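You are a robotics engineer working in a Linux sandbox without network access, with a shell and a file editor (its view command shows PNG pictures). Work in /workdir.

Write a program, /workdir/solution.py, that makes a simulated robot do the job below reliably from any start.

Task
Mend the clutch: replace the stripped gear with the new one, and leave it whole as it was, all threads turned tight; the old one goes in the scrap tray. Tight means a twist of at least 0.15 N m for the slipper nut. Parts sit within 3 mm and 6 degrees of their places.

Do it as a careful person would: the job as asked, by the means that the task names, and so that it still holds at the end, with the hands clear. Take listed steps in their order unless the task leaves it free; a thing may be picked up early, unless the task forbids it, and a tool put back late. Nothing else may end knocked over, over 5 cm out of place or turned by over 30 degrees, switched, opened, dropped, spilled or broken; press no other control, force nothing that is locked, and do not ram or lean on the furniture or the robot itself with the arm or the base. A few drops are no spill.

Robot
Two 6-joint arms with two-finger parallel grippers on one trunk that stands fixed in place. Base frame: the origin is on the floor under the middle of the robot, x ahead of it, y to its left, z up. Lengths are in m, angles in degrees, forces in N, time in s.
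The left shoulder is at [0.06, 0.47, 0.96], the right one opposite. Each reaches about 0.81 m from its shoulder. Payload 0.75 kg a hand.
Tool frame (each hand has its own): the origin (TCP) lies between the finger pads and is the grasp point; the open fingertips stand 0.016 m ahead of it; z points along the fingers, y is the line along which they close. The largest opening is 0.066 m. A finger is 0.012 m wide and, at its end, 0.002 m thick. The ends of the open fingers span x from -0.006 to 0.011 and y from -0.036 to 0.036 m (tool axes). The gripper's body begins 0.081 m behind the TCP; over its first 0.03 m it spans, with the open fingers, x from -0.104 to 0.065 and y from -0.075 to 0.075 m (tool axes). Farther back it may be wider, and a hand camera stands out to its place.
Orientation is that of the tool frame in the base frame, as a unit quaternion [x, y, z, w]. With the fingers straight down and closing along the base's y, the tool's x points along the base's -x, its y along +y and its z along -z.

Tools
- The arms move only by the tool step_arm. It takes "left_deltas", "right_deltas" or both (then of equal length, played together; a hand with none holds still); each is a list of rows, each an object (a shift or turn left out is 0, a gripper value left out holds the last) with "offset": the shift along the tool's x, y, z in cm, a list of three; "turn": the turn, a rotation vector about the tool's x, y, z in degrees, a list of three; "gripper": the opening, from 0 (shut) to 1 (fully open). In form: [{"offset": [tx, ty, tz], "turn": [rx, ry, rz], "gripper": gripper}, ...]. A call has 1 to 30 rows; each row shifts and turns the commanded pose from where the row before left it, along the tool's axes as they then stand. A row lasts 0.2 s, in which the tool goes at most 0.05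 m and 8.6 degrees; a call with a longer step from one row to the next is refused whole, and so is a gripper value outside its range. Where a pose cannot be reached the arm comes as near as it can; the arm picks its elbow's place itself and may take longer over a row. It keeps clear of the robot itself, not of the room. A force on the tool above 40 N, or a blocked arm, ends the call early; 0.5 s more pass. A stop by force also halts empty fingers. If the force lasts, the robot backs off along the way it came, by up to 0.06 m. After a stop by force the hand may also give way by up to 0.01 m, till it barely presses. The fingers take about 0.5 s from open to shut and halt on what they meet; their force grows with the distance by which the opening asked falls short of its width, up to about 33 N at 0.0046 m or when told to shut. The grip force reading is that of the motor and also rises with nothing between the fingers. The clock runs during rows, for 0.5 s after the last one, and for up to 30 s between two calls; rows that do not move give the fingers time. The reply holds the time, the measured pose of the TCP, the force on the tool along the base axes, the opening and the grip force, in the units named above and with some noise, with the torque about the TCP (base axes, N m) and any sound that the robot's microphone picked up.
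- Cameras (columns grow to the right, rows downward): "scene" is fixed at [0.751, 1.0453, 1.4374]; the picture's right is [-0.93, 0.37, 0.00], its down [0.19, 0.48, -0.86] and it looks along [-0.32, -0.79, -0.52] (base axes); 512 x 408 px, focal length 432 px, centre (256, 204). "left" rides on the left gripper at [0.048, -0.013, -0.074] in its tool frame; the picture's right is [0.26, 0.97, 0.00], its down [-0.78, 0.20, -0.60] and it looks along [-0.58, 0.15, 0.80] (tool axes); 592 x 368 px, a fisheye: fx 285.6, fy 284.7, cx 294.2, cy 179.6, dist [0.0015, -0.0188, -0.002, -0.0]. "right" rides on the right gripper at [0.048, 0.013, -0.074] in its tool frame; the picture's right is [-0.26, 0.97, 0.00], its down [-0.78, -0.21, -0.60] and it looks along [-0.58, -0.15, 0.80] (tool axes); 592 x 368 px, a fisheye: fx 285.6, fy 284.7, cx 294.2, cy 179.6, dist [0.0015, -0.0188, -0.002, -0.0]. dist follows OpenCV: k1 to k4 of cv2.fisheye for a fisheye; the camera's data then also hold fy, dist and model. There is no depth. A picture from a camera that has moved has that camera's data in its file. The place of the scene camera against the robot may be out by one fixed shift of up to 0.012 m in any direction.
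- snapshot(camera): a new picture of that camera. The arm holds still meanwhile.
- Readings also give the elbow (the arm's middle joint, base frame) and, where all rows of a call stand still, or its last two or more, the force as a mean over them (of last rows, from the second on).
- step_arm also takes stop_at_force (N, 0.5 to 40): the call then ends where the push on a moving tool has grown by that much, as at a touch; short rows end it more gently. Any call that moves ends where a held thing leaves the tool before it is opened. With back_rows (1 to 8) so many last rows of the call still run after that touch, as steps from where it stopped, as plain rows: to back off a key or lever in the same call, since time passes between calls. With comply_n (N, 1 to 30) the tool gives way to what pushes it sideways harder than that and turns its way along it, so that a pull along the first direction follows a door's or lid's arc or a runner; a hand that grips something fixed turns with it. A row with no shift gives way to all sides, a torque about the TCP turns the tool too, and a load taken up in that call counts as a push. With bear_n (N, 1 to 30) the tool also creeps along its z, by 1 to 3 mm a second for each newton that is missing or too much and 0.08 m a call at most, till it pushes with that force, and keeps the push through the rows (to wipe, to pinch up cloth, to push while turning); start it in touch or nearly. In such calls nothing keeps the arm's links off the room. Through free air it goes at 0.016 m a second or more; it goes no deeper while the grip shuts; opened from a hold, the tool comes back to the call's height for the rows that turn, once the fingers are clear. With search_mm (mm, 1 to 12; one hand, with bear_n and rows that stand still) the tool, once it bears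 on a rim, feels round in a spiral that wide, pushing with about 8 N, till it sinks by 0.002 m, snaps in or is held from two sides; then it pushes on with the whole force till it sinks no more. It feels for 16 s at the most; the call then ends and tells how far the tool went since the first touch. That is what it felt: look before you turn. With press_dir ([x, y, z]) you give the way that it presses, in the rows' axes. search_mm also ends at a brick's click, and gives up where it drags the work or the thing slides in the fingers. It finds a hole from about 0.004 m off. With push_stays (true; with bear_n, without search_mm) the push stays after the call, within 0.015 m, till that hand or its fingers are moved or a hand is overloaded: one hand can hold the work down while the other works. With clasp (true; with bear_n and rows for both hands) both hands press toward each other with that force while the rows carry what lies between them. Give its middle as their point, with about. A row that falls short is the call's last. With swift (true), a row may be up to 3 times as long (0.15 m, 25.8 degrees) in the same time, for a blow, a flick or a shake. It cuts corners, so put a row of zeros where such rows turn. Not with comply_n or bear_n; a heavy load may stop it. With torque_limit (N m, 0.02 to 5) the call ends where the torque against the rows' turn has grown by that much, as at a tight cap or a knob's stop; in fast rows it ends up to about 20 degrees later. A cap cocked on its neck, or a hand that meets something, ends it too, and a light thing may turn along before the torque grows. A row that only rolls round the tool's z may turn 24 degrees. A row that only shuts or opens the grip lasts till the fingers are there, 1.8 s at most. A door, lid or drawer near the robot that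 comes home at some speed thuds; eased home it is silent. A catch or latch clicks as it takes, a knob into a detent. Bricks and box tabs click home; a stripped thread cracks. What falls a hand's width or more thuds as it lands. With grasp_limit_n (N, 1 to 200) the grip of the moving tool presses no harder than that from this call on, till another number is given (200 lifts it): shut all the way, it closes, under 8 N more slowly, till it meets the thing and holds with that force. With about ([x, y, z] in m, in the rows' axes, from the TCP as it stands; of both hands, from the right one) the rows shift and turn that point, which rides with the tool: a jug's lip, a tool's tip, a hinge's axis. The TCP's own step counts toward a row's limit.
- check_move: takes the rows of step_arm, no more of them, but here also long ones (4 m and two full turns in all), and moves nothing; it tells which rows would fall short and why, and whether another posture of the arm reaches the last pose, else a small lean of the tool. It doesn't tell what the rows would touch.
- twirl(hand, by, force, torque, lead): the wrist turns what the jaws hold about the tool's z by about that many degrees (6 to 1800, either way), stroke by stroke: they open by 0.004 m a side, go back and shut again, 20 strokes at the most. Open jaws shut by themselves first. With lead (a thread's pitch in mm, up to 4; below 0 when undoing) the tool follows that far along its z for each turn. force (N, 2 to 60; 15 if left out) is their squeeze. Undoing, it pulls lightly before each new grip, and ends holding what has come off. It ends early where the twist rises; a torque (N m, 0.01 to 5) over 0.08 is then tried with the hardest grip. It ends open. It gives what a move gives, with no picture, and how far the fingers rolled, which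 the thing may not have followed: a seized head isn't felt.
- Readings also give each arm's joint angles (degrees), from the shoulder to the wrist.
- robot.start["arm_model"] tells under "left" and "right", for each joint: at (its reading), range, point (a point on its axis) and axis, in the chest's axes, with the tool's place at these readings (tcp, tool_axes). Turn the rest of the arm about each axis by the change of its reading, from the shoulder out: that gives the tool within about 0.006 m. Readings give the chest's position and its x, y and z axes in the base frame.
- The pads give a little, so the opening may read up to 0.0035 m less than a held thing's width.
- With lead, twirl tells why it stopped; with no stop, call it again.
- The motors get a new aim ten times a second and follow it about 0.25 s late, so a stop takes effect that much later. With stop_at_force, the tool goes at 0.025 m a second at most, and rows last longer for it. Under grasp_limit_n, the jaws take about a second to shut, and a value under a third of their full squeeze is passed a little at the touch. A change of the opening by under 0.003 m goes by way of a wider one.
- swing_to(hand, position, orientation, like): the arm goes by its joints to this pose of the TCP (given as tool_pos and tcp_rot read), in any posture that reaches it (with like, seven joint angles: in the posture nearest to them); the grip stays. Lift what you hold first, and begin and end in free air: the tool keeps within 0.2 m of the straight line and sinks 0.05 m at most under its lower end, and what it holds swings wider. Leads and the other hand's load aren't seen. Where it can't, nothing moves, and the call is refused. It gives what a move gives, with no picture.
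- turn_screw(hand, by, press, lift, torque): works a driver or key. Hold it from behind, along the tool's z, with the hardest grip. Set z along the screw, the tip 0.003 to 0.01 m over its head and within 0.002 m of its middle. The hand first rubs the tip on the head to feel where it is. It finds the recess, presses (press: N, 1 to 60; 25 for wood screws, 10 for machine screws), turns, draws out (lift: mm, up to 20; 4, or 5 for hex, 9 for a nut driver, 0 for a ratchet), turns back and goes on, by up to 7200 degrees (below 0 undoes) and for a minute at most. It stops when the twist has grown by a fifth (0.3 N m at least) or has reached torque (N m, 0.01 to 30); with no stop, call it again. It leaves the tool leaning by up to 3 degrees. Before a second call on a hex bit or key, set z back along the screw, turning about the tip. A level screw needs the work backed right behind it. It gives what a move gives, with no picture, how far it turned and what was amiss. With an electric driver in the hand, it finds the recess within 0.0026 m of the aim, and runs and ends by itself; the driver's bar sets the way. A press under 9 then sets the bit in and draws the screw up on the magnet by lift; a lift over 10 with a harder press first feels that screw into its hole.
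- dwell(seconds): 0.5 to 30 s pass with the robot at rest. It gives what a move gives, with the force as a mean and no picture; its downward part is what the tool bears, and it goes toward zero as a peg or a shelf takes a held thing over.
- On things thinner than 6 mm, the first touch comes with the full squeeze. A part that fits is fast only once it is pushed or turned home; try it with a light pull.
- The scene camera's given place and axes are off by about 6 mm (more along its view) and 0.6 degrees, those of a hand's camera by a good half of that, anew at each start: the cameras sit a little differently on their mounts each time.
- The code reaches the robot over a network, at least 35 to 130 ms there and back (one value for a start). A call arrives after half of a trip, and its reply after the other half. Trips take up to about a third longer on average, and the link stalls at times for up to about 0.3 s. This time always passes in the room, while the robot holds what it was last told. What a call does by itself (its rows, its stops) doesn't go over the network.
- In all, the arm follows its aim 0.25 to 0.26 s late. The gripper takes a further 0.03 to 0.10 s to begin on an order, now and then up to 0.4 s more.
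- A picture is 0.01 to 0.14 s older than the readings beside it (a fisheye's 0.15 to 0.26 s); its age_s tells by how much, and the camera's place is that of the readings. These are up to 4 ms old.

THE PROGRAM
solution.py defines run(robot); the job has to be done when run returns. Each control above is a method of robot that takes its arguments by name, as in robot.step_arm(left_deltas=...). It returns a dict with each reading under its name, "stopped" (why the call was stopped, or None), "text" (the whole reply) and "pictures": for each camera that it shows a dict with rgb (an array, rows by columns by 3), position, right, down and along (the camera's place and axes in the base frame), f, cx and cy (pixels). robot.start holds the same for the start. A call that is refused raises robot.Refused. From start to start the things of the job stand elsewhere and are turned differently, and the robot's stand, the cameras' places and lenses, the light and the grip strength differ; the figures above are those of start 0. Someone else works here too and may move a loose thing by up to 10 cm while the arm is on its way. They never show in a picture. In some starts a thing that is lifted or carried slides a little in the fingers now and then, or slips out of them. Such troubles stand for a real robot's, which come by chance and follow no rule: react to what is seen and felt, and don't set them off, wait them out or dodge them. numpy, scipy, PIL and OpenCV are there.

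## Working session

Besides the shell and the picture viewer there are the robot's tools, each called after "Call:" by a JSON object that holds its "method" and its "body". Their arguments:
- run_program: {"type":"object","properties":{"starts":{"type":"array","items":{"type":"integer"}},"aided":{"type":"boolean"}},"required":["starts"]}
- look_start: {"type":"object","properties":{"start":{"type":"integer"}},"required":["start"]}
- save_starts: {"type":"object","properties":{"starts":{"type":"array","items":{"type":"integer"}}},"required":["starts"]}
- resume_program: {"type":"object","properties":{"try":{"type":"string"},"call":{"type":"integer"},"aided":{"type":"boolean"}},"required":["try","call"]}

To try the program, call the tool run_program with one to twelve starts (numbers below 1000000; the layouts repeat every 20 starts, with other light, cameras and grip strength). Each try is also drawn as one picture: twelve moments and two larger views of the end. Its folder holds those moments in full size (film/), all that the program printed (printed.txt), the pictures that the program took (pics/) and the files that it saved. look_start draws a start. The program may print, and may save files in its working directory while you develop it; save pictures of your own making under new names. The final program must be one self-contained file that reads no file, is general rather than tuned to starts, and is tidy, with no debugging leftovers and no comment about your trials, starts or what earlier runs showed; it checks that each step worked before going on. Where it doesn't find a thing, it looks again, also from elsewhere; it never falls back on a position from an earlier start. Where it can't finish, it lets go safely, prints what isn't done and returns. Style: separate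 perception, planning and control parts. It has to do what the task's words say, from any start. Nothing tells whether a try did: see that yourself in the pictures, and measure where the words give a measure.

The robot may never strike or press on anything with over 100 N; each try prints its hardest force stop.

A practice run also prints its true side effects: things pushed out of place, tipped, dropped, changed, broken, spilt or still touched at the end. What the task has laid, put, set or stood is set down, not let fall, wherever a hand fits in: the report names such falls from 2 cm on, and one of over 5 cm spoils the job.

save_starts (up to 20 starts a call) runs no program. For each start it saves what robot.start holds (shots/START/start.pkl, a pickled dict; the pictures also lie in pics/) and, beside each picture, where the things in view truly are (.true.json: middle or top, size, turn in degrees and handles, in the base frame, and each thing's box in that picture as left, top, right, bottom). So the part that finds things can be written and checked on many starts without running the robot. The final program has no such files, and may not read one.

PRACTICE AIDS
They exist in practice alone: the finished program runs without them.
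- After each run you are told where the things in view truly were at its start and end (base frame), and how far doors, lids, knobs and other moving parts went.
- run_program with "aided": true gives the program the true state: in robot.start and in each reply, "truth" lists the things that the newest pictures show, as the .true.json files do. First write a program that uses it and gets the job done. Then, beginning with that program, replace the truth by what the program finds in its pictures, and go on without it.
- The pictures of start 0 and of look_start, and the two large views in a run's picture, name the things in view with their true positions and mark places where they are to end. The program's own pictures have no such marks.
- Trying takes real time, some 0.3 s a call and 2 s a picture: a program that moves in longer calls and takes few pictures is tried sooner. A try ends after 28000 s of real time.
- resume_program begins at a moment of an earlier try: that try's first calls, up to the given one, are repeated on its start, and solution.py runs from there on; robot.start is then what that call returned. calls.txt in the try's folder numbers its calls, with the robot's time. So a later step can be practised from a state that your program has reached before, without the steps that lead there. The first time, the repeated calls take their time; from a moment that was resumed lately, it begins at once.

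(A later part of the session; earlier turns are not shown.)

Call:
{"method": "run_program", "body": {"starts": [200,201,202,203,204,205,206,207,208,209,210,211]}}

```text
start 200: the program ran to its end; ended at 956 s after 825 calls; force stops 0; side effects: none; picture: runs/025_start200/film.png
truly, at the start (base frame, m): new gear middle [0.405, -0.009, 0.854], turned 28.0 degrees; pressure plate middle [0.318, 0.16, 0.925], turned -90.0 degrees; slipper spring middle [0.318, 0.16, 0.938], turned -90.0 degrees; spring retainer middle [0.318, 0.16, 0.949], turned -90.0 degrees; slipper nut middle [0.318, 0.16, 0.958], turned -90.0 degrees; stripped gear middle [0.318, 0.16, 0.915], turned -90.0 degrees; scrap tray top [0.288, -0.122, 0.854], turned -76.0 degrees; scrap tray middle [0.288, -0.122, 0.86], turned -76.0 degrees; gearbox middle [0.328, 0.16, 0.906], turned -90.0 degrees; steering wheel middle [0.516, 0.306, 1.002], turned to 0.0 degrees (shut 0.0, open 35.0); steering trim knob middle [0.557, 0.318, 1.043], turned to -0.0 degrees (shut -90.0, open 90.0); truing lever middle [0.576, 0.053, 1.005], turned to -0.0 degrees (shut 0.0, open 28.0); transmitter power switch middle [0.557, 0.367, 1.042], slid to 0.0 (shut 0.0, open 0.008); radio transmitter middle [0.56, 0.332, 0.966], turned -90.0 degrees; yellow-ringed spare front wheel middle [0.51, 0.2, 0.867], turned -90.0 degrees; truer arbor middle [0.583, 0.03, 0.92], turned to -0.0 degrees (shut 0.0, open 360.0)
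truly, at the end (base frame, m): new gear middle [0.317, 0.16, 0.915], turned 66.0 degrees; pressure plate middle [0.317, 0.16, 0.925], turned -92.0 degrees; slipper spring middle [0.317, 0.161, 0.938], turned -91.0 degrees; slipper nut middle [0.317, 0.16, 0.958], turned -121.0 degrees; stripped gear middle [0.288, -0.121, 0.858], turned -76.0 degrees; scrap tray top [0.288, -0.121, 0.854], turned -76.0 degrees; steering wheel middle [0.516, 0.306, 1.002], turned to 0.0 degrees (shut 0.0, open 35.0); transmitter power switch middle [0.557, 0.367, 1.042], slid to 0.0 (shut 0.0, open 0.008); steering trim knob middle [0.557, 0.318, 1.043], turned to -0.0 degrees (shut -90.0, open 90.0); clutch leaflet middle [0.335, 0.569, 0.983], turned -92.0 degrees; gearbox middle [0.327, 0.16, 0.906], turned -90.0 degrees; radio transmitter middle [0.56, 0.332, 0.966], turned -90.0 degrees; throttle trigger middle [0.56, 0.359, 0.951], turned to -0.0 degrees (shut 0.0, open 24.0); scrap tray middle [0.288, -0.121, 0.86], turned -76.0 degrees; yellow-ringed spare front wheel middle [0.51, 0.2, 0.867], turned -90.0 degrees
truly, parts that move: steering wheel turns from 0 (shut) to 35 (open) degrees: 0 at the start, 0 to 0 on the way, 0 at the end; steering trim knob turns from -90 (shut) to 90 (open) degrees: -0 at the start, -0 to -0 on the way, -0 at the end; truing lever turns from 0 (shut) to 28 (open) degrees: -0 at the start, -0 to -0 on the way, -0 at the end; transmitter power switch slides from 0 (shut) to 8 (open) mm: 0 at the start, 0 to 0 on the way, 0 at the end; truer arbor turns from 0 (shut) to 360 (open) degrees: -0 at the start, -0 to -0 on the way, -0 at the end; truer switch slides from 0 (shut) to 12 (open) mm: 0 at the start, 0 to 0 on the way, 0 at the end; throttle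 trigger turns from 0 (shut) to 24 (open) degrees: -0 at the start, -0 to -0 on the way, -0 at the end
The nut is tight: it resists with 0.26 N m.
The clutch is mended.

start 201: the program ran to its end; ended at 1065 s after 881 calls; force stops 0; side effects: none; picture: runs/025_start201/film.png
truly, at the start (base frame, m): new gear middle [0.387, 0.051, 0.854], turned 90.0 degrees; pressure plate middle [0.418, 0.16, 0.925], turned -90.0 degrees; slipper spring middle [0.418, 0.16, 0.938], turned -90.0 degrees; slipper nut middle [0.418, 0.16, 0.958], turned -90.0 degrees; stripped gear middle [0.418, 0.16, 0.915], turned -90.0 degrees; scrap tray top [0.463, -0.088, 0.854], turned -56.0 degrees; scrap tray middle [0.463, -0.088, 0.86], turned -56.0 degrees; gearbox middle [0.428, 0.16, 0.906], turned -90.0 degrees; steering wheel middle [0.616, 0.306, 1.002], turned to 0.0 degrees (shut 0.0, open 35.0); steering trim knob middle [0.657, 0.318, 1.043], turned to -0.0 degrees (shut -90.0, open 90.0); transmitter power switch middle [0.657, 0.367, 1.042], slid to 0.0 (shut 0.0, open 0.008); radio transmitter middle [0.66, 0.332, 0.966], turned -90.0 degrees; yellow-ringed spare front wheel middle [0.61, 0.2, 0.867], turned -90.0 degrees; truing lever middle [0.676, 0.053, 1.005], turned to -0.0 degrees (shut 0.0, open 28.0); truer arbor middle [0.683, 0.03, 0.92], turned to -0.0 degrees (shut 0.0, open 360.0); clutch leaflet middle [0.468, 0.64, 0.983], turned -90.0 degrees
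truly, at the end (base frame, m): new gear middle [0.417, 0.161, 0.915], turned 126.0 degrees; pressure plate middle [0.417, 0.16, 0.925], turned -91.0 degrees; slipper spring middle [0.417, 0.161, 0.938], turned -92.0 degrees; slipper nut middle [0.417, 0.16, 0.958], turned -171.0 degrees; stripped gear middle [0.461, -0.086, 0.858], turned -79.0 degrees; scrap tray top [0.463, -0.088, 0.854], turned -56.0 degrees; steering wheel middle [0.616, 0.306, 1.002], turned to 0.0 degrees (shut 0.0, open 35.0); gearbox middle [0.427, 0.16, 0.906], turned -90.0 degrees; clutch leaflet middle [0.468, 0.64, 0.983], turned -90.0 degrees; steering trim knob middle [0.657, 0.318, 1.043], turned to -0.0 degrees (shut -90.0, open 90.0)
truly, parts that move: steering wheel turns from 0 (shut) to 35 (open) degrees: 0 at the start, 0 to 0 on the way, 0 at the end; steering trim knob turns from -90 (shut) to 90 (open) degrees: -0 at the start, -0 to -0 on the way, -0 at the end; transmitter power switch slides from 0 (shut) to 8 (open) mm: 0 at the start, 0 to 0 on the way, 0 at the end; truing lever turns from 0 (shut) to 28 (open) degrees: -0 at the start, -0 to -0 on the way, -0 at the end; truer arbor turns from 0 (shut) to 360 (open) degrees: -0 at the start, -0 to -0 on the way, -0 at the end; truer switch slides from 0 (shut) to 12 (open) mm: 0 at the start, 0 to 0 on the way, 0 at the end; throttle trigger turns from 0 (shut) to 24 (open) degrees: -0 at the start, -0 to -0 on the way, -0 at the end
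The nut is tight: it resists with 0.27 N m.
The clutch is mended.

start 202: the program ran to its end; ended at 935 s after 767 calls; force stops 0; side effects: none; picture: runs/025_start202/film.png
truly, at the start (base frame, m): new gear middle [0.292, 0.009, 0.854], turned 17.0 degrees; pressure plate middle [0.318, 0.16, 0.925], turned -90.0 degrees; slipper nut middle [0.318, 0.16, 0.958], turned -90.0 degrees; stripped gear middle [0.318, 0.16, 0.915], turned -90.0 degrees; scrap tray top [0.293, -0.114, 0.854], turned -68.0 degrees; gearbox middle [0.328, 0.16, 0.906], turned -90.0 degrees; steering wheel middle [0.516, 0.306, 1.002], turned to 0.0 degrees (shut 0.0, open 35.0); steering trim knob middle [0.557, 0.318, 1.043], turned to -0.0 degrees (shut -90.0, open 90.0); transmitter power switch middle [0.557, 0.367, 1.042], slid to 0.0 (shut 0.0, open 0.008); yellow-ringed spare front wheel middle [0.51, 0.2, 0.867], turned -90.0 degrees; radio transmitter middle [0.56, 0.332, 0.966], turned -90.0 degrees; truing lever middle [0.576, 0.053, 1.005], turned to -0.0 degrees (shut 0.0, open 28.0); truer arbor middle [0.583, 0.03, 0.92], turned to -0.0 degrees (shut 0.0, open 360.0); scrap tray middle [0.293, -0.114, 0.86], turned -68.0 degrees
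truly, at the end (base frame, m): new gear middle [0.318, 0.16, 0.915], turned 66.0 degrees; pressure plate middle [0.318, 0.16, 0.925], turned -91.0 degrees; slipper spring middle [0.318, 0.159, 0.938], turned -93.0 degrees; slipper nut middle [0.318, 0.16, 0.958], turned -76.0 degrees; stripped gear middle [0.294, -0.114, 0.858], turned -116.0 degrees; scrap tray top [0.293, -0.114, 0.854], turned -68.0 degrees; steering wheel middle [0.516, 0.306, 1.002], turned to 0.0 degrees (shut 0.0, open 35.0); steering trim knob middle [0.557, 0.318, 1.043], turned to -0.0 degrees (shut -90.0, open 90.0); gearbox middle [0.328, 0.16, 0.906], turned -90.0 degrees; clutch leaflet middle [0.34, 0.637, 0.983], turned -82.0 degrees; radio transmitter middle [0.56, 0.332, 0.966], turned -90.0 degrees; scrap tray middle [0.293, -0.114, 0.86], turned -68.0 degrees; yellow-ringed spare front wheel middle [0.51, 0.2, 0.867], turned -90.0 degrees
truly, parts that move: steering wheel turns from 0 (shut) to 35 (open) degrees: 0 at the start, 0 to 0 on the way, 0 at the end; steering trim knob turns from -90 (shut) to 90 (open) degrees: -0 at the start, -0 to -0 on the way, -0 at the end; transmitter power switch slides from 0 (shut) to 8 (open) mm: 0 at the start, 0 to 0 on the way, 0 at the end; truing lever turns from 0 (shut) to 28 (open) degrees: -0 at the start, -0 to -0 on the way, -0 at the end; truer arbor turns from 0 (shut) to 360 (open) degrees: -0 at the start, -0 to -0 on the way, -0 at the end; truer switch slides from 0 (shut) to 12 (open) mm: 0 at the start, 0 to 0 on the way, 0 at the end; throttle trigger turns from 0 (shut) to 24 (open) degrees: -0 at the start, -0 to -0 on the way, -0 at the end
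The nut is tight: it resists with 0.29 N m.
The clutch is mended.

start 203: the program ran to its end; ended at 1003 s after 860 calls; force stops 0; side effects: none; picture: runs/025_start203/film.png
truly, at the start (base frame, m): new gear middle [0.452, -0.084, 0.854], turned -144.0 degrees; pressure plate middle [0.368, 0.11, 0.925], turned -90.0 degrees; slipper spring middle [0.368, 0.11, 0.938], turned -90.0 degrees; slipper nut middle [0.368, 0.11, 0.958], turned -90.0 degrees; stripped gear middle [0.368, 0.11, 0.915], turned -90.0 degrees; scrap tray top [0.324, -0.151, 0.854], turned -92.0 degrees; scrap tray middle [0.324, -0.151, 0.86], turned -92.0 degrees; gearbox middle [0.378, 0.11, 0.906], turned -90.0 degrees; steering wheel middle [0.566, 0.256, 1.002], turned to 0.0 degrees (shut 0.0, open 35.0); steering trim knob middle [0.607, 0.268, 1.043], turned to -0.0 degrees (shut -90.0, open 90.0); transmitter power switch middle [0.607, 0.317, 1.042], slid to 0.0 (shut 0.0, open 0.008); radio transmitter middle [0.61, 0.282, 0.966], turned -90.0 degrees; yellow-ringed spare front wheel middle [0.56, 0.15, 0.867], turned -90.0 degrees; clutch leaflet middle [0.387, 0.512, 0.983], turned -92.0 degrees; truing lever middle [0.626, 0.003, 1.005], turned to -0.0 degrees (shut 0.0, open 28.0); sanding block middle [0.59, -0.215, 0.865], turned 0.0 degrees
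truly, at the end (base frame, m): new gear middle [0.368, 0.11, 0.915], turned -105.0 degrees; pressure plate middle [0.368, 0.11, 0.925], turned -92.0 degrees; slipper spring middle [0.367, 0.11, 0.938], turned -79.0 degrees; slipper nut middle [0.368, 0.11, 0.958], turned -73.0 degrees; stripped gear middle [0.325, -0.15, 0.858], turned -116.0 degrees; scrap tray top [0.324, -0.151, 0.854], turned -92.0 degrees; clutch leaflet middle [0.387, 0.512, 0.983], turned -92.0 degrees; steering wheel middle [0.566, 0.256, 1.002], turned to 0.0 degrees (shut 0.0, open 35.0); scrap tray middle [0.324, -0.151, 0.86], turned -92.0 degrees; gearbox middle [0.378, 0.11, 0.906], turned -90.0 degrees; throttle trigger middle [0.61, 0.309, 0.951], turned to -0.0 degrees (shut 0.0, open 24.0); radio transmitter middle [0.61, 0.282, 0.966], turned -90.0 degrees
truly, parts that move: steering wheel turns from 0 (shut) to 35 (open) degrees: 0 at the start, 0 to 0 on the way, 0 at the end; steering trim knob turns from -90 (shut) to 90 (open) degrees: -0 at the start, -0 to -0 on the way, -0 at the end; transmitter power switch slides from 0 (shut) to 8 (open) mm: 0 at the start, 0 to 0 on the way, 0 at the end; truing lever turns from 0 (shut) to 28 (open) degrees: -0 at the start, -0 to -0 on the way, -0 at the end; truer arbor turns from 0 (shut) to 360 (open) degrees: -0 at the start, -0 to -0 on the way, -0 at the end; truer switch slides from 0 (shut) to 12 (open) mm: 0 at the start, 0 to 0 on the way, 0 at the end; throttle trigger turns from 0 (shut) to 24 (open) degrees: -0 at the start, -0 to -0 on the way, -0 at the end
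The nut is tight: it resists with 0.27 N m.
The clutch is mended.

start 204: the program ran to its end; ended at 1078 s after 870 calls; force stops 0; side effects: none; picture: runs/025_start204/film.png
truly, at the start (base frame, m): new gear middle [0.474, 0.022, 0.854], turned 133.0 degrees; pressure plate middle [0.368, 0.21, 0.925], turned -90.0 degrees; slipper nut middle [0.368, 0.21, 0.958], turned -90.0 degrees; stripped gear middle [0.368, 0.21, 0.915], turned -90.0 degrees; scrap tray top [0.338, -0.051, 0.854], turned 113.0 degrees; gearbox middle [0.378, 0.21, 0.906], turned -90.0 degrees; steering wheel middle [0.566, 0.356, 1.002], turned to 0.0 degrees (shut 0.0, open 35.0); steering trim knob middle [0.607, 0.368, 1.043], turned to -0.0 degrees (shut -90.0, open 90.0); radio transmitter middle [0.61, 0.382, 0.966], turned -90.0 degrees; clutch leaflet middle [0.397, 0.636, 0.983], turned -86.0 degrees; yellow-ringed spare front wheel middle [0.56, 0.25, 0.867], turned -90.0 degrees; truing lever middle [0.626, 0.103, 1.005], turned to -0.0 degrees (shut 0.0, open 28.0)
truly, at the end (base frame, m): new gear middle [0.367, 0.21, 0.915], turned 159.0 degrees; pressure plate middle [0.367, 0.21, 0.925], turned -91.0 degrees; slipper spring middle [0.367, 0.211, 0.938], turned -95.0 degrees; slipper nut middle [0.367, 0.21, 0.958], turned -128.0 degrees; stripped gear middle [0.339, -0.048, 0.858], turned -69.0 degrees; scrap tray top [0.338, -0.051, 0.854], turned 113.0 degrees; steering wheel middle [0.566, 0.356, 1.002], turned to 0.0 degrees (shut 0.0, open 35.0); gearbox middle [0.377, 0.21, 0.906], turned -90.0 degrees; steering trim knob middle [0.607, 0.368, 1.043], turned to -0.0 degrees (shut -90.0, open 90.0); clutch leaflet middle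 [0.397, 0.636, 0.983], turned -86.0 degrees; radio transmitter middle [0.61, 0.382, 0.966], turned -90.0 degrees; yellow-ringed spare front wheel middle [0.56, 0.25, 0.867], turned -90.0 degrees; scrap tray middle [0.338, -0.051, 0.86], turned 113.0 degrees
truly, parts that move: steering wheel turns from 0 (shut) to 35 (open) degrees: 0 at the start, 0 to 0 on the way, 0 at the end; steering trim knob turns from -90 (shut) to 90 (open) degrees: -0 at the start, -0 to -0 on the way, -0 at the end; truing lever turns from 0 (shut) to 28 (open) degrees: -0 at the start, -0 to -0 on the way, -0 at the end; truer arbor turns from 0 (shut) to 360 (open) degrees: -0 at the start, -0 to -0 on the way, -0 at the end; truer switch slides from 0 (shut) to 12 (open) mm: 0 at the start, 0 to 0 on the way, 0 at the end; transmitter power switch slides from 0 (shut) to 8 (open) mm: 0 at the start, 0 to 0 on the way, 0 at the end; throttle trigger turns from 0 (shut) to 24 (open) degrees: -0 at the start, -0 to -0 on the way, -0 at the end
The nut is tight: it resists with 0.28 N m.
The clutch is mended.

start 205: the program ran to its end; ended at 905 s after 786 calls; force stops 0; side effects: none; picture: runs/025_start205/film.png
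truly, at the start (base frame, m): new gear middle [0.391, 0.044, 0.854], turned 175.0 degrees; pressure plate middle [0.318, 0.16, 0.925], turned -90.0 degrees; slipper spring middle [0.318, 0.16, 0.938], turned -90.0 degrees; slipper nut middle [0.318, 0.16, 0.958], turned -90.0 degrees; stripped gear middle [0.318, 0.16, 0.915], turned -90.0 degrees; scrap tray top [0.286, -0.135, 0.854], turned -112.0 degrees; steering wheel middle [0.516, 0.306, 1.002], turned to 0.0 degrees (shut 0.0, open 35.0); steering trim knob middle [0.557, 0.318, 1.043], turned to -0.0 degrees (shut -90.0, open 90.0); transmitter power switch middle [0.557, 0.367, 1.042], slid to 0.0 (shut 0.0, open 0.008); gearbox middle [0.328, 0.16, 0.906], turned -90.0 degrees; radio transmitter middle [0.56, 0.332, 0.966], turned -90.0 degrees; yellow-ringed spare front wheel middle [0.51, 0.2, 0.867], turned -90.0 degrees; clutch leaflet middle [0.339, 0.606, 0.983], turned -85.0 degrees; truing lever middle [0.576, 0.053, 1.005], turned to -0.0 degrees (shut 0.0, open 28.0); truer arbor middle [0.583, 0.03, 0.92], turned to -0.0 degrees (shut 0.0, open 360.0); red charging lead middle [0.573, 0.535, 0.853]
truly, at the end (base frame, m): new gear middle [0.318, 0.16, 0.915], turned -147.0 degrees; pressure plate middle [0.317, 0.16, 0.925], turned -92.0 degrees; slipper spring middle [0.317, 0.16, 0.938], turned -95.0 degrees; slipper nut middle [0.318, 0.16, 0.958], turned -106.0 degrees; stripped gear middle [0.287, -0.134, 0.858], turned -114.0 degrees; scrap tray top [0.286, -0.136, 0.854], turned -112.0 degrees; steering wheel middle [0.516, 0.306, 1.002], turned to 0.0 degrees (shut 0.0, open 35.0); clutch leaflet middle [0.339, 0.606, 0.983], turned -85.0 degrees; gearbox middle [0.328, 0.16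, 0.906], turned -90.0 degrees; radio transmitter middle [0.56, 0.332, 0.966], turned -90.0 degrees; scrap tray middle [0.286, -0.136, 0.86], turned -112.0 degrees; yellow-ringed spare front wheel middle [0.51, 0.2, 0.867], turned -90.0 degrees
truly, parts that move: steering wheel turns from 0 (shut) to 35 (open) degrees: 0 at the start, 0 to 0 on the way, 0 at the end; steering trim knob turns from -90 (shut) to 90 (open) degrees: -0 at the start, -0 to -0 on the way, -0 at the end; transmitter power switch slides from 0 (shut) to 8 (open) mm: 0 at the start, 0 to 0 on the way, 0 at the end; truing lever turns from 0 (shut) to 28 (open) degrees: -0 at the start, -0 to -0 on the way, -0 at the end; truer arbor turns from 0 (shut) to 360 (open) degrees: -0 at the start, -0 to -0 on the way, -0 at the end; truer switch slides from 0 (shut) to 12 (open) mm: 0 at the start, 0 to 0 on the way, 0 at the end; throttle trigger turns from 0 (shut) to 24 (open) degrees: -0 at the start, -0 to -0 on the way, -0 at the end
The nut is tight: it resists with 0.29 N m.
The clutch is mended.

start 206: the program ran to its end; ended at 300 s after 212 calls; force stops 0; side effects: none; picture: runs/025_start206/film.png
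truly, at the start (base frame, m): new gear middle [0.333, 0.019, 0.854], turned 29.0 degrees; pressure plate middle [0.318, 0.16, 0.925], turned -90.0 degrees; slipper nut middle [0.318, 0.16, 0.958], turned -90.0 degrees; stripped gear middle [0.318, 0.16, 0.915], turned -90.0 degrees; scrap tray top [0.409, -0.101, 0.854], turned -75.0 degrees; gearbox middle [0.328, 0.16, 0.906], turned -90.0 degrees; steering wheel middle [0.516, 0.306, 1.002], turned to 0.0 degrees (shut 0.0, open 35.0); steering trim knob middle [0.557, 0.318, 1.043], turned to -0.0 degrees (shut -90.0, open 90.0); transmitter power switch middle [0.557, 0.367, 1.042], slid to 0.0 (shut 0.0, open 0.008); yellow-ringed spare front wheel middle [0.51, 0.2, 0.867], turned -90.0 degrees; radio transmitter middle [0.56, 0.332, 0.966], turned -90.0 degrees; truing lever middle [0.576, 0.053, 1.005], turned to -0.0 degrees (shut 0.0, open 28.0); truer switch middle [0.544, 0.104, 0.89], slid to 0.0 (shut 0.0, open 0.012); truer arbor middle [0.583, 0.03, 0.92], turned to -0.0 degrees (shut 0.0, open 360.0); clutch leaflet middle [0.343, 0.561, 0.983], turned -95.0 degrees; scrap tray middle [0.409, -0.101, 0.86], turned -75.0 degrees
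truly, at the end (base frame, m): new gear middle [0.333, 0.019, 0.854], turned 29.0 degrees; pressure plate middle [0.282, 0.194, 0.925], turned -119.0 degrees; slipper spring middle [0.282, 0.194, 0.938], turned -119.0 degrees; spring retainer middle [0.282, 0.194, 0.949], turned -113.0 degrees; slipper nut middle [0.282, 0.194, 0.963], turned -34.0 degrees; stripped gear middle [0.283, 0.194, 0.915], turned -118.0 degrees; scrap tray top [0.409, -0.101, 0.854], turned -75.0 degrees; steering wheel middle [0.516, 0.306, 1.002], turned to 0.0 degrees (shut 0.0, open 35.0); steering trim knob middle [0.557, 0.318, 1.043], turned to -0.0 degrees (shut -90.0, open 90.0); clutch leaflet middle [0.343, 0.561, 0.983], turned -95.0 degrees; gearbox middle [0.291, 0.189, 0.906], turned -119.0 degrees; radio transmitter middle [0.56, 0.332, 0.966], turned -90.0 degrees; yellow-ringed spare front wheel middle [0.51, 0.2, 0.867], turned -90.0 degrees; scrap tray middle [0.409, -0.101, 0.86], turned -75.0 degrees
truly, parts that move: steering wheel turns from 0 (shut) to 35 (open) degrees: 0 at the start, 0 to 0 on the way, 0 at the end; steering trim knob turns from -90 (shut) to 90 (open) degrees: -0 at the start, -0 to -0 on the way, -0 at the end; transmitter power switch slides from 0 (shut) to 8 (open) mm: 0 at the start, 0 to 0 on the way, 0 at the end; truing lever turns from 0 (shut) to 28 (open) degrees: -0 at the start, -0 to -0 on the way, -0 at the end; truer switch slides from 0 (shut) to 12 (open) mm: 0 at the start, 0 to 0 on the way, 0 at the end; truer arbor turns from 0 (shut) to 360 (open) degrees: -0 at the start, -0 to -0 on the way, -0 at the end; throttle trigger turns from 0 (shut) to 24 (open) degrees: -0 at the start, -0 to -0 on the way, -0 at the end
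Setback: the slipper nut has left the fingers.
Setback: the slipper nut has left the fingers.
Setback: the slipper nut has left the fingers.
Setback: the slipper nut has left the fingers.
Setback: the slipper nut has left the fingers.
Setback: the slipper nut has left the fingers.
Setback: the slipper nut has left the fingers.
Setback: the slipper nut has left the fingers.
Not done: put the slipper nut on the bench; put the spring retainer on the bench; put the spring on the bench; put the pressure plate on the bench; put the stripped gear in the scrap tray; put the new gear on the shaft; put the pressure plate on the shaft; put the spring on the shaft; put the spring retainer on the shaft; put the slipper nut on the shaft; tighten the slipper nut.

start 207: the program ran to its end; ended at 961 s after 867 calls; force stops 0; side effects: none; picture: runs/025_start207/film.png
truly, at the start (base frame, m): new gear middle [0.54, 0.129, 0.854], turned -168.0 degrees; pressure plate middle [0.418, 0.21, 0.925], turned -90.0 degrees; slipper spring middle [0.418, 0.21, 0.938], turned -90.0 degrees; slipper nut middle [0.418, 0.21, 0.958], turned -90.0 degrees; stripped gear middle [0.418, 0.21, 0.915], turned -90.0 degrees; scrap tray top [0.495, -0.007, 0.854], turned 38.0 degrees; gearbox middle [0.428, 0.21, 0.906], turned -90.0 degrees; steering wheel middle [0.616, 0.356, 1.002], turned to 0.0 degrees (shut 0.0, open 35.0); scrap tray middle [0.495, -0.007, 0.86], turned 38.0 degrees; steering trim knob middle [0.657, 0.368, 1.043], turned to -0.0 degrees (shut -90.0, open 90.0); yellow-ringed spare front wheel middle [0.61, 0.25, 0.867], turned -90.0 degrees; truing lever middle [0.676, 0.103, 1.005], turned to -0.0 degrees (shut 0.0, open 28.0)
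truly, at the end (base frame, m): new gear middle [0.417, 0.21, 0.915], turned -118.0 degrees; pressure plate middle [0.417, 0.21, 0.925], turned -92.0 degrees; slipper spring middle [0.417, 0.21, 0.938], turned -93.0 degrees; slipper nut middle [0.418, 0.21, 0.958], turned -71.0 degrees; stripped gear middle [0.495, -0.006, 0.858], turned -102.0 degrees; scrap tray top [0.495, -0.007, 0.854], turned 38.0 degrees; gearbox middle [0.428, 0.21, 0.906], turned -90.0 degrees; steering wheel middle [0.616, 0.356, 1.002], turned to 0.0 degrees (shut 0.0, open 35.0); steering trim knob middle [0.657, 0.368, 1.043], turned to -0.0 degrees (shut -90.0, open 90.0)
truly, parts that move: steering wheel turns from 0 (shut) to 35 (open) degrees: 0 at the start, 0 to 0 on the way, 0 at the end; steering trim knob turns from -90 (shut) to 90 (open) degrees: -0 at the start, -0 to -0 on the way, -0 at the end; truing lever turns from 0 (shut) to 28 (open) degrees: -0 at the start, -0 to -0 on the way, -0 at the end; transmitter power switch slides from 0 (shut) to 8 (open) mm: 0 at the start, 0 to 0 on the way, 0 at the end; truer arbor turns from 0 (shut) to 360 (open) degrees: -0 at the start, -0 to -0 on the way, -0 at the end; truer switch slides from 0 (shut) to 12 (open) mm: 0 at the start, 0 to 0 on the way, 0 at the end; throttle trigger turns from 0 (shut) to 24 (open) degrees: -0 at the start, -0 to -0 on the way, -0 at the end
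The nut is tight: it resists with 0.26 N m.
The clutch is mended.

start 208: the program ran to its end; ended at 1024 s after 868 calls; force stops 0; side effects: none; picture: runs/025_start208/film.png
truly, at the start (base frame, m): new gear middle [0.438, 0.015, 0.854], turned -136.0 degrees; pressure plate middle [0.318, 0.11, 0.925], turned -90.0 degrees; slipper spring middle [0.318, 0.11, 0.938], turned -90.0 degrees; spring retainer middle [0.318, 0.11, 0.949], turned -90.0 degrees; slipper nut middle [0.318, 0.11, 0.958], turned -90.0 degrees; stripped gear middle [0.318, 0.11, 0.915], turned -90.0 degrees; scrap tray top [0.415, -0.173, 0.854], turned -93.0 degrees; gearbox middle [0.328, 0.11, 0.906], turned -90.0 degrees; steering wheel middle [0.516, 0.256, 1.002], turned to 0.0 degrees (shut 0.0, open 35.0); steering trim knob middle [0.557, 0.268, 1.043], turned to -0.0 degrees (shut -90.0, open 90.0); transmitter power switch middle [0.557, 0.317, 1.042], slid to 0.0 (shut 0.0, open 0.008); scrap tray middle [0.415, -0.173, 0.86], turned -93.0 degrees; yellow-ringed spare front wheel middle [0.51, 0.15, 0.867], turned -90.0 degrees; radio transmitter middle [0.56, 0.282, 0.966], turned -90.0 degrees; throttle trigger middle [0.56, 0.309, 0.951], turned to -0.0 degrees (shut 0.0, open 24.0); truing lever middle [0.576, 0.003, 1.005], turned to -0.0 degrees (shut 0.0, open 28.0)
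truly, at the end (base frame, m): new gear middle [0.318, 0.111, 0.915], turned -156.0 degrees; pressure plate middle [0.318, 0.11, 0.925], turned -91.0 degrees; slipper spring middle [0.318, 0.11, 0.938], turned -91.0 degrees; slipper nut middle [0.318, 0.11, 0.958], turned -125.0 degrees; stripped gear middle [0.413, -0.173, 0.858], turned -115.0 degrees; scrap tray top [0.415, -0.173, 0.854], turned -93.0 degrees; clutch leaflet middle [0.336, 0.506, 0.983], turned -95.0 degrees; transmitter power switch middle [0.557, 0.317, 1.042], slid to 0.0 (shut 0.0, open 0.008); radio transmitter middle [0.56, 0.282, 0.966], turned -90.0 degrees; gearbox middle [0.328, 0.11, 0.906], turned -90.0 degrees; scrap tray middle [0.415, -0.173, 0.86], turned -93.0 degrees; yellow-ringed spare front wheel middle [0.51, 0.15, 0.867], turned -90.0 degrees; sanding block middle [0.54, -0.215, 0.865], turned 0.0 degrees
truly, parts that move: steering wheel turns from 0 (shut) to 35 (open) degrees: 0 at the start, 0 to 0 on the way, 0 at the end; steering trim knob turns from -90 (shut) to 90 (open) degrees: -0 at the start, -0 to -0 on the way, -0 at the end; transmitter power switch slides from 0 (shut) to 8 (open) mm: 0 at the start, 0 to 0 on the way, 0 at the end; throttle trigger turns from 0 (shut) to 24 (open) degrees: -0 at the start, -0 to -0 on the way, -0 at the end; truing lever turns from 0 (shut) to 28 (open) degrees: -0 at the start, -0 to -0 on the way, -0 at the end; truer arbor turns from 0 (shut) to 360 (open) degrees: -0 at the start, -0 to -0 on the way, -0 at the end; truer switch slides from 0 (shut) to 12 (open) mm: 0 at the start, 0 to 0 on the way, 0 at the end
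The nut is tight: it resists with 0.31 N m.
The clutch is mended.

start 209: the program ran to its end; ended at 969 s after 811 calls; force stops 0; side effects: none; picture: runs/025_start209/film.png
truly, at the start (base frame, m): new gear middle [0.447, -0.033, 0.854], turned -15.0 degrees; pressure plate middle [0.318, 0.06, 0.925], turned -90.0 degrees; slipper spring middle [0.318, 0.06, 0.938], turned -90.0 degrees; spring retainer middle [0.318, 0.06, 0.949], turned -90.0 degrees; slipper nut middle [0.318, 0.06, 0.958], turned -90.0 degrees; stripped gear middle [0.318, 0.06, 0.915], turned -90.0 degrees; scrap tray top [0.296, -0.202, 0.854], turned -33.0 degrees; gearbox middle [0.328, 0.06, 0.906], turned -90.0 degrees; scrap tray middle [0.296, -0.202, 0.86], turned -33.0 degrees; steering wheel middle [0.516, 0.206, 1.002], turned to 0.0 degrees (shut 0.0, open 35.0); steering trim knob middle [0.557, 0.218, 1.043], turned to -0.0 degrees (shut -90.0, open 90.0); truing lever middle [0.575, -0.047, 1.005], turned to -0.0 degrees (shut 0.0, open 28.0); yellow-ringed spare front wheel middle [0.51, 0.1, 0.867], turned -90.0 degrees; transmitter power switch middle [0.557, 0.267, 1.042], slid to 0.0 (shut 0.0, open 0.008); radio transmitter middle [0.56, 0.232, 0.966], turned -90.0 degrees; truer switch middle [0.544, 0.004, 0.89], slid to 0.0 (shut 0.0, open 0.012)
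truly, at the end (base frame, m): new gear middle [0.318, 0.06, 0.915], turned -12.0 degrees; pressure plate middle [0.318, 0.06, 0.925], turned -91.0 degrees; slipper spring middle [0.318, 0.06, 0.938], turned -92.0 degrees; slipper nut middle [0.318, 0.06, 0.958], turned -71.0 degrees; stripped gear middle [0.295, -0.201, 0.858], turned -138.0 degrees; scrap tray top [0.296, -0.202, 0.854], turned -33.0 degrees; clutch leaflet middle [0.341, 0.548, 0.983], turned -85.0 degrees; scrap tray middle [0.296, -0.202, 0.86], turned -33.0 degrees; throttle trigger middle [0.56, 0.259, 0.951], turned to -0.0 degrees (shut 0.0, open 24.0); radio transmitter middle [0.56, 0.232, 0.966], turned -90.0 degrees; sanding block middle [0.54, -0.265, 0.865], turned 0.0 degrees; gearbox middle [0.328, 0.06, 0.906], turned -90.0 degrees
truly, parts that move: steering wheel turns from 0 (shut) to 35 (open) degrees: 0 at the start, 0 to 0 on the way, 0 at the end; steering trim knob turns from -90 (shut) to 90 (open) degrees: -0 at the start, -0 to -0 on the way, -0 at the end; truing lever turns from 0 (shut) to 28 (open) degrees: -0 at the start, -0 to -0 on the way, -0 at the end; transmitter power switch slides from 0 (shut) to 8 (open) mm: 0 at the start, 0 to 0 on the way, 0 at the end; truer switch slides from 0 (shut) to 12 (open) mm: 0 at the start, 0 to 0 on the way, 0 at the end; truer arbor turns from 0 (shut) to 360 (open) degrees: -0 at the start, -0 to -0 on the way, -0 at the end; throttle trigger turns from 0 (shut) to 24 (open) degrees: -0 at the start, -0 to -0 on the way, -0 at the end
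The nut is tight: it resists with 0.32 N m.
The clutch is mended.

start 210: the program ran to its end; ended at 1043 s after 860 calls; force stops 0; side effects: none; picture: runs/025_start210/film.png
truly, at the start (base frame, m): new gear middle [0.494, -0.09, 0.854], turned 29.0 degrees; pressure plate middle [0.368, 0.11, 0.925], turned -90.0 degrees; slipper spring middle [0.368, 0.11, 0.938], turned -90.0 degrees; spring retainer middle [0.368, 0.11, 0.949], turned -90.0 degrees; slipper nut middle [0.368, 0.11, 0.958], turned -90.0 degrees; stripped gear middle [0.368, 0.11, 0.915], turned -90.0 degrees; scrap tray top [0.376, -0.13, 0.854], turned 100.0 degrees; steering wheel middle [0.566, 0.256, 1.002], turned to 0.0 degrees (shut 0.0, open 35.0); gearbox middle [0.378, 0.11, 0.906], turned -90.0 degrees; scrap tray middle [0.376, -0.13, 0.86], turned 100.0 degrees; steering trim knob middle [0.607, 0.268, 1.043], turned to -0.0 degrees (shut -90.0, open 90.0); transmitter power switch middle [0.607, 0.317, 1.042], slid to 0.0 (shut 0.0, open 0.008); radio transmitter middle [0.61, 0.282, 0.966], turned -90.0 degrees; clutch leaflet middle [0.409, 0.495, 0.983], turned -93.0 degrees; throttle trigger middle [0.61, 0.309, 0.951], turned to -0.0 degrees (shut 0.0, open 24.0); yellow-ringed spare front wheel middle [0.56, 0.15, 0.867], turned -90.0 degrees
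truly, at the end (base frame, m): new gear middle [0.368, 0.11, 0.915], turned 78.0 degrees; pressure plate middle [0.368, 0.109, 0.925], turned -91.0 degrees; slipper spring middle [0.368, 0.109, 0.938], turned -91.0 degrees; spring retainer middle [0.368, 0.109, 0.949], turned -92.0 degrees; slipper nut middle [0.368, 0.11, 0.958], turned -61.0 degrees; stripped gear middle [0.375, -0.129, 0.858], turned -94.0 degrees; scrap tray top [0.376, -0.13, 0.854], turned 100.0 degrees; clutch leaflet middle [0.409, 0.495, 0.983], turned -93.0 degrees; steering wheel middle [0.566, 0.256, 1.002], turned to 0.0 degrees (shut 0.0, open 35.0); steering trim knob middle [0.607, 0.268, 1.043], turned to -0.0 degrees (shut -90.0, open 90.0); scrap tray middle [0.376, -0.13, 0.86], turned 100.0 degrees; gearbox middle [0.378, 0.11, 0.906], turned -90.0 degrees; throttle trigger middle [0.61, 0.309, 0.951], turned to -0.0 degrees (shut 0.0, open 24.0); radio transmitter middle [0.61, 0.282, 0.966], turned -90.0 degrees
truly, parts that move: steering wheel turns from 0 (shut) to 35 (open) degrees: 0 at the start, 0 to 0 on the way, 0 at the end; steering trim knob turns from -90 (shut) to 90 (open) degrees: -0 at the start, -0 to -0 on the way, -0 at the end; transmitter power switch slides from 0 (shut) to 8 (open) mm: 0 at the start, 0 to 0 on the way, 0 at the end; throttle trigger turns from 0 (shut) to 24 (open) degrees: -0 at the start, -0 to -0 on the way, -0 at the end; truing lever turns from 0 (shut) to 28 (open) degrees: -0 at the start, -0 to -0 on the way, -0 at the end; truer switch slides from 0 (shut) to 12 (open) mm: 0 at the start, 0 to 0 on the way, 0 at the end; truer arbor turns from 0 (shut) to 360 (open) degrees: -0 at the start, -0 to -0 on the way, -0 at the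 end
The nut is tight: it resists with 0.27 N m.
The clutch is mended.

start 211: the program ran to its end; ended at 1098 s after 898 calls; force stops 0; side effects: none; picture: runs/025_start211/film.png
truly, at the start (base frame, m): new gear middle [0.337, -0.047, 0.854], turned 13.0 degrees; pressure plate middle [0.368, 0.11, 0.925], turned -90.0 degrees; slipper spring middle [0.368, 0.11, 0.938], turned -90.0 degrees; spring retainer middle [0.368, 0.11, 0.949], turned -90.0 degrees; slipper nut middle [0.368, 0.11, 0.958], turned -90.0 degrees; stripped gear middle [0.368, 0.11, 0.915], turned -90.0 degrees; scrap tray top [0.378, -0.176, 0.854], turned 102.0 degrees; gearbox middle [0.378, 0.11, 0.906], turned -90.0 degrees; scrap tray middle [0.378, -0.176, 0.86], turned 102.0 degrees; steering wheel middle [0.566, 0.256, 1.002], turned to 0.0 degrees (shut 0.0, open 35.0); steering trim knob middle [0.607, 0.268, 1.043], turned to -0.0 degrees (shut -90.0, open 90.0); transmitter power switch middle [0.607, 0.317, 1.042], slid to 0.0 (shut 0.0, open 0.008); yellow-ringed spare front wheel middle [0.56, 0.15, 0.867], turned -90.0 degrees; radio transmitter middle [0.61, 0.282, 0.966], turned -90.0 degrees; throttle trigger middle [0.61, 0.309, 0.951], turned to -0.0 degrees (shut 0.0, open 24.0); truing lever middle [0.626, 0.003, 1.005], turned to -0.0 degrees (shut 0.0, open 28.0)
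truly, at the end (base frame, m): new gear middle [0.368, 0.111, 0.915], turned 63.0 degrees; pressure plate middle [0.368, 0.11, 0.925], turned -93.0 degrees; slipper spring middle [0.367, 0.111, 0.938], turned -96.0 degrees; slipper nut middle [0.368, 0.11, 0.958], turned -103.0 degrees; stripped gear middle [0.378, -0.177, 0.858], turned -80.0 degrees; scrap tray top [0.379, -0.178, 0.854], turned 102.0 degrees; clutch leaflet middle [0.382, 0.536, 0.983], turned -86.0 degrees; steering wheel middle [0.566, 0.256, 1.002], turned to 0.0 degrees (shut 0.0, open 35.0); steering trim knob middle [0.607, 0.268, 1.043], turned to -0.0 degrees (shut -90.0, open 90.0); scrap tray middle [0.379, -0.178, 0.86], turned 102.0 degrees; gearbox middle [0.378, 0.11, 0.906], turned -90.0 degrees; radio transmitter middle [0.61, 0.282, 0.966], turned -90.0 degrees
truly, parts that move: steering wheel turns from 0 (shut) to 35 (open) degrees: 0 at the start, 0 to 0 on the way, 0 at the end; steering trim knob turns from -90 (shut) to 90 (open) degrees: -0 at the start, -0 to -0 on the way, -0 at the end; transmitter power switch slides from 0 (shut) to 8 (open) mm: 0 at the start, 0 to 0 on the way, 0 at the end; throttle trigger turns from 0 (shut) to 24 (open) degrees: -0 at the start, -0 to -0 on the way, -0 at the end; truing lever turns from 0 (shut) to 28 (open) degrees: -0 at the start, -0 to -0 on the way, -0 at the end; truer switch slides from 0 (shut) to 12 (open) mm: 0 at the start, 0 to 0 on the way, 0 at the end; truer arbor turns from 0 (shut) to 360 (open) degrees: -0 at the start, -0 to -0 on the way, -0 at the end
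The nut is tight: it resists with 0.27 N m.
The clutch is mended.
```

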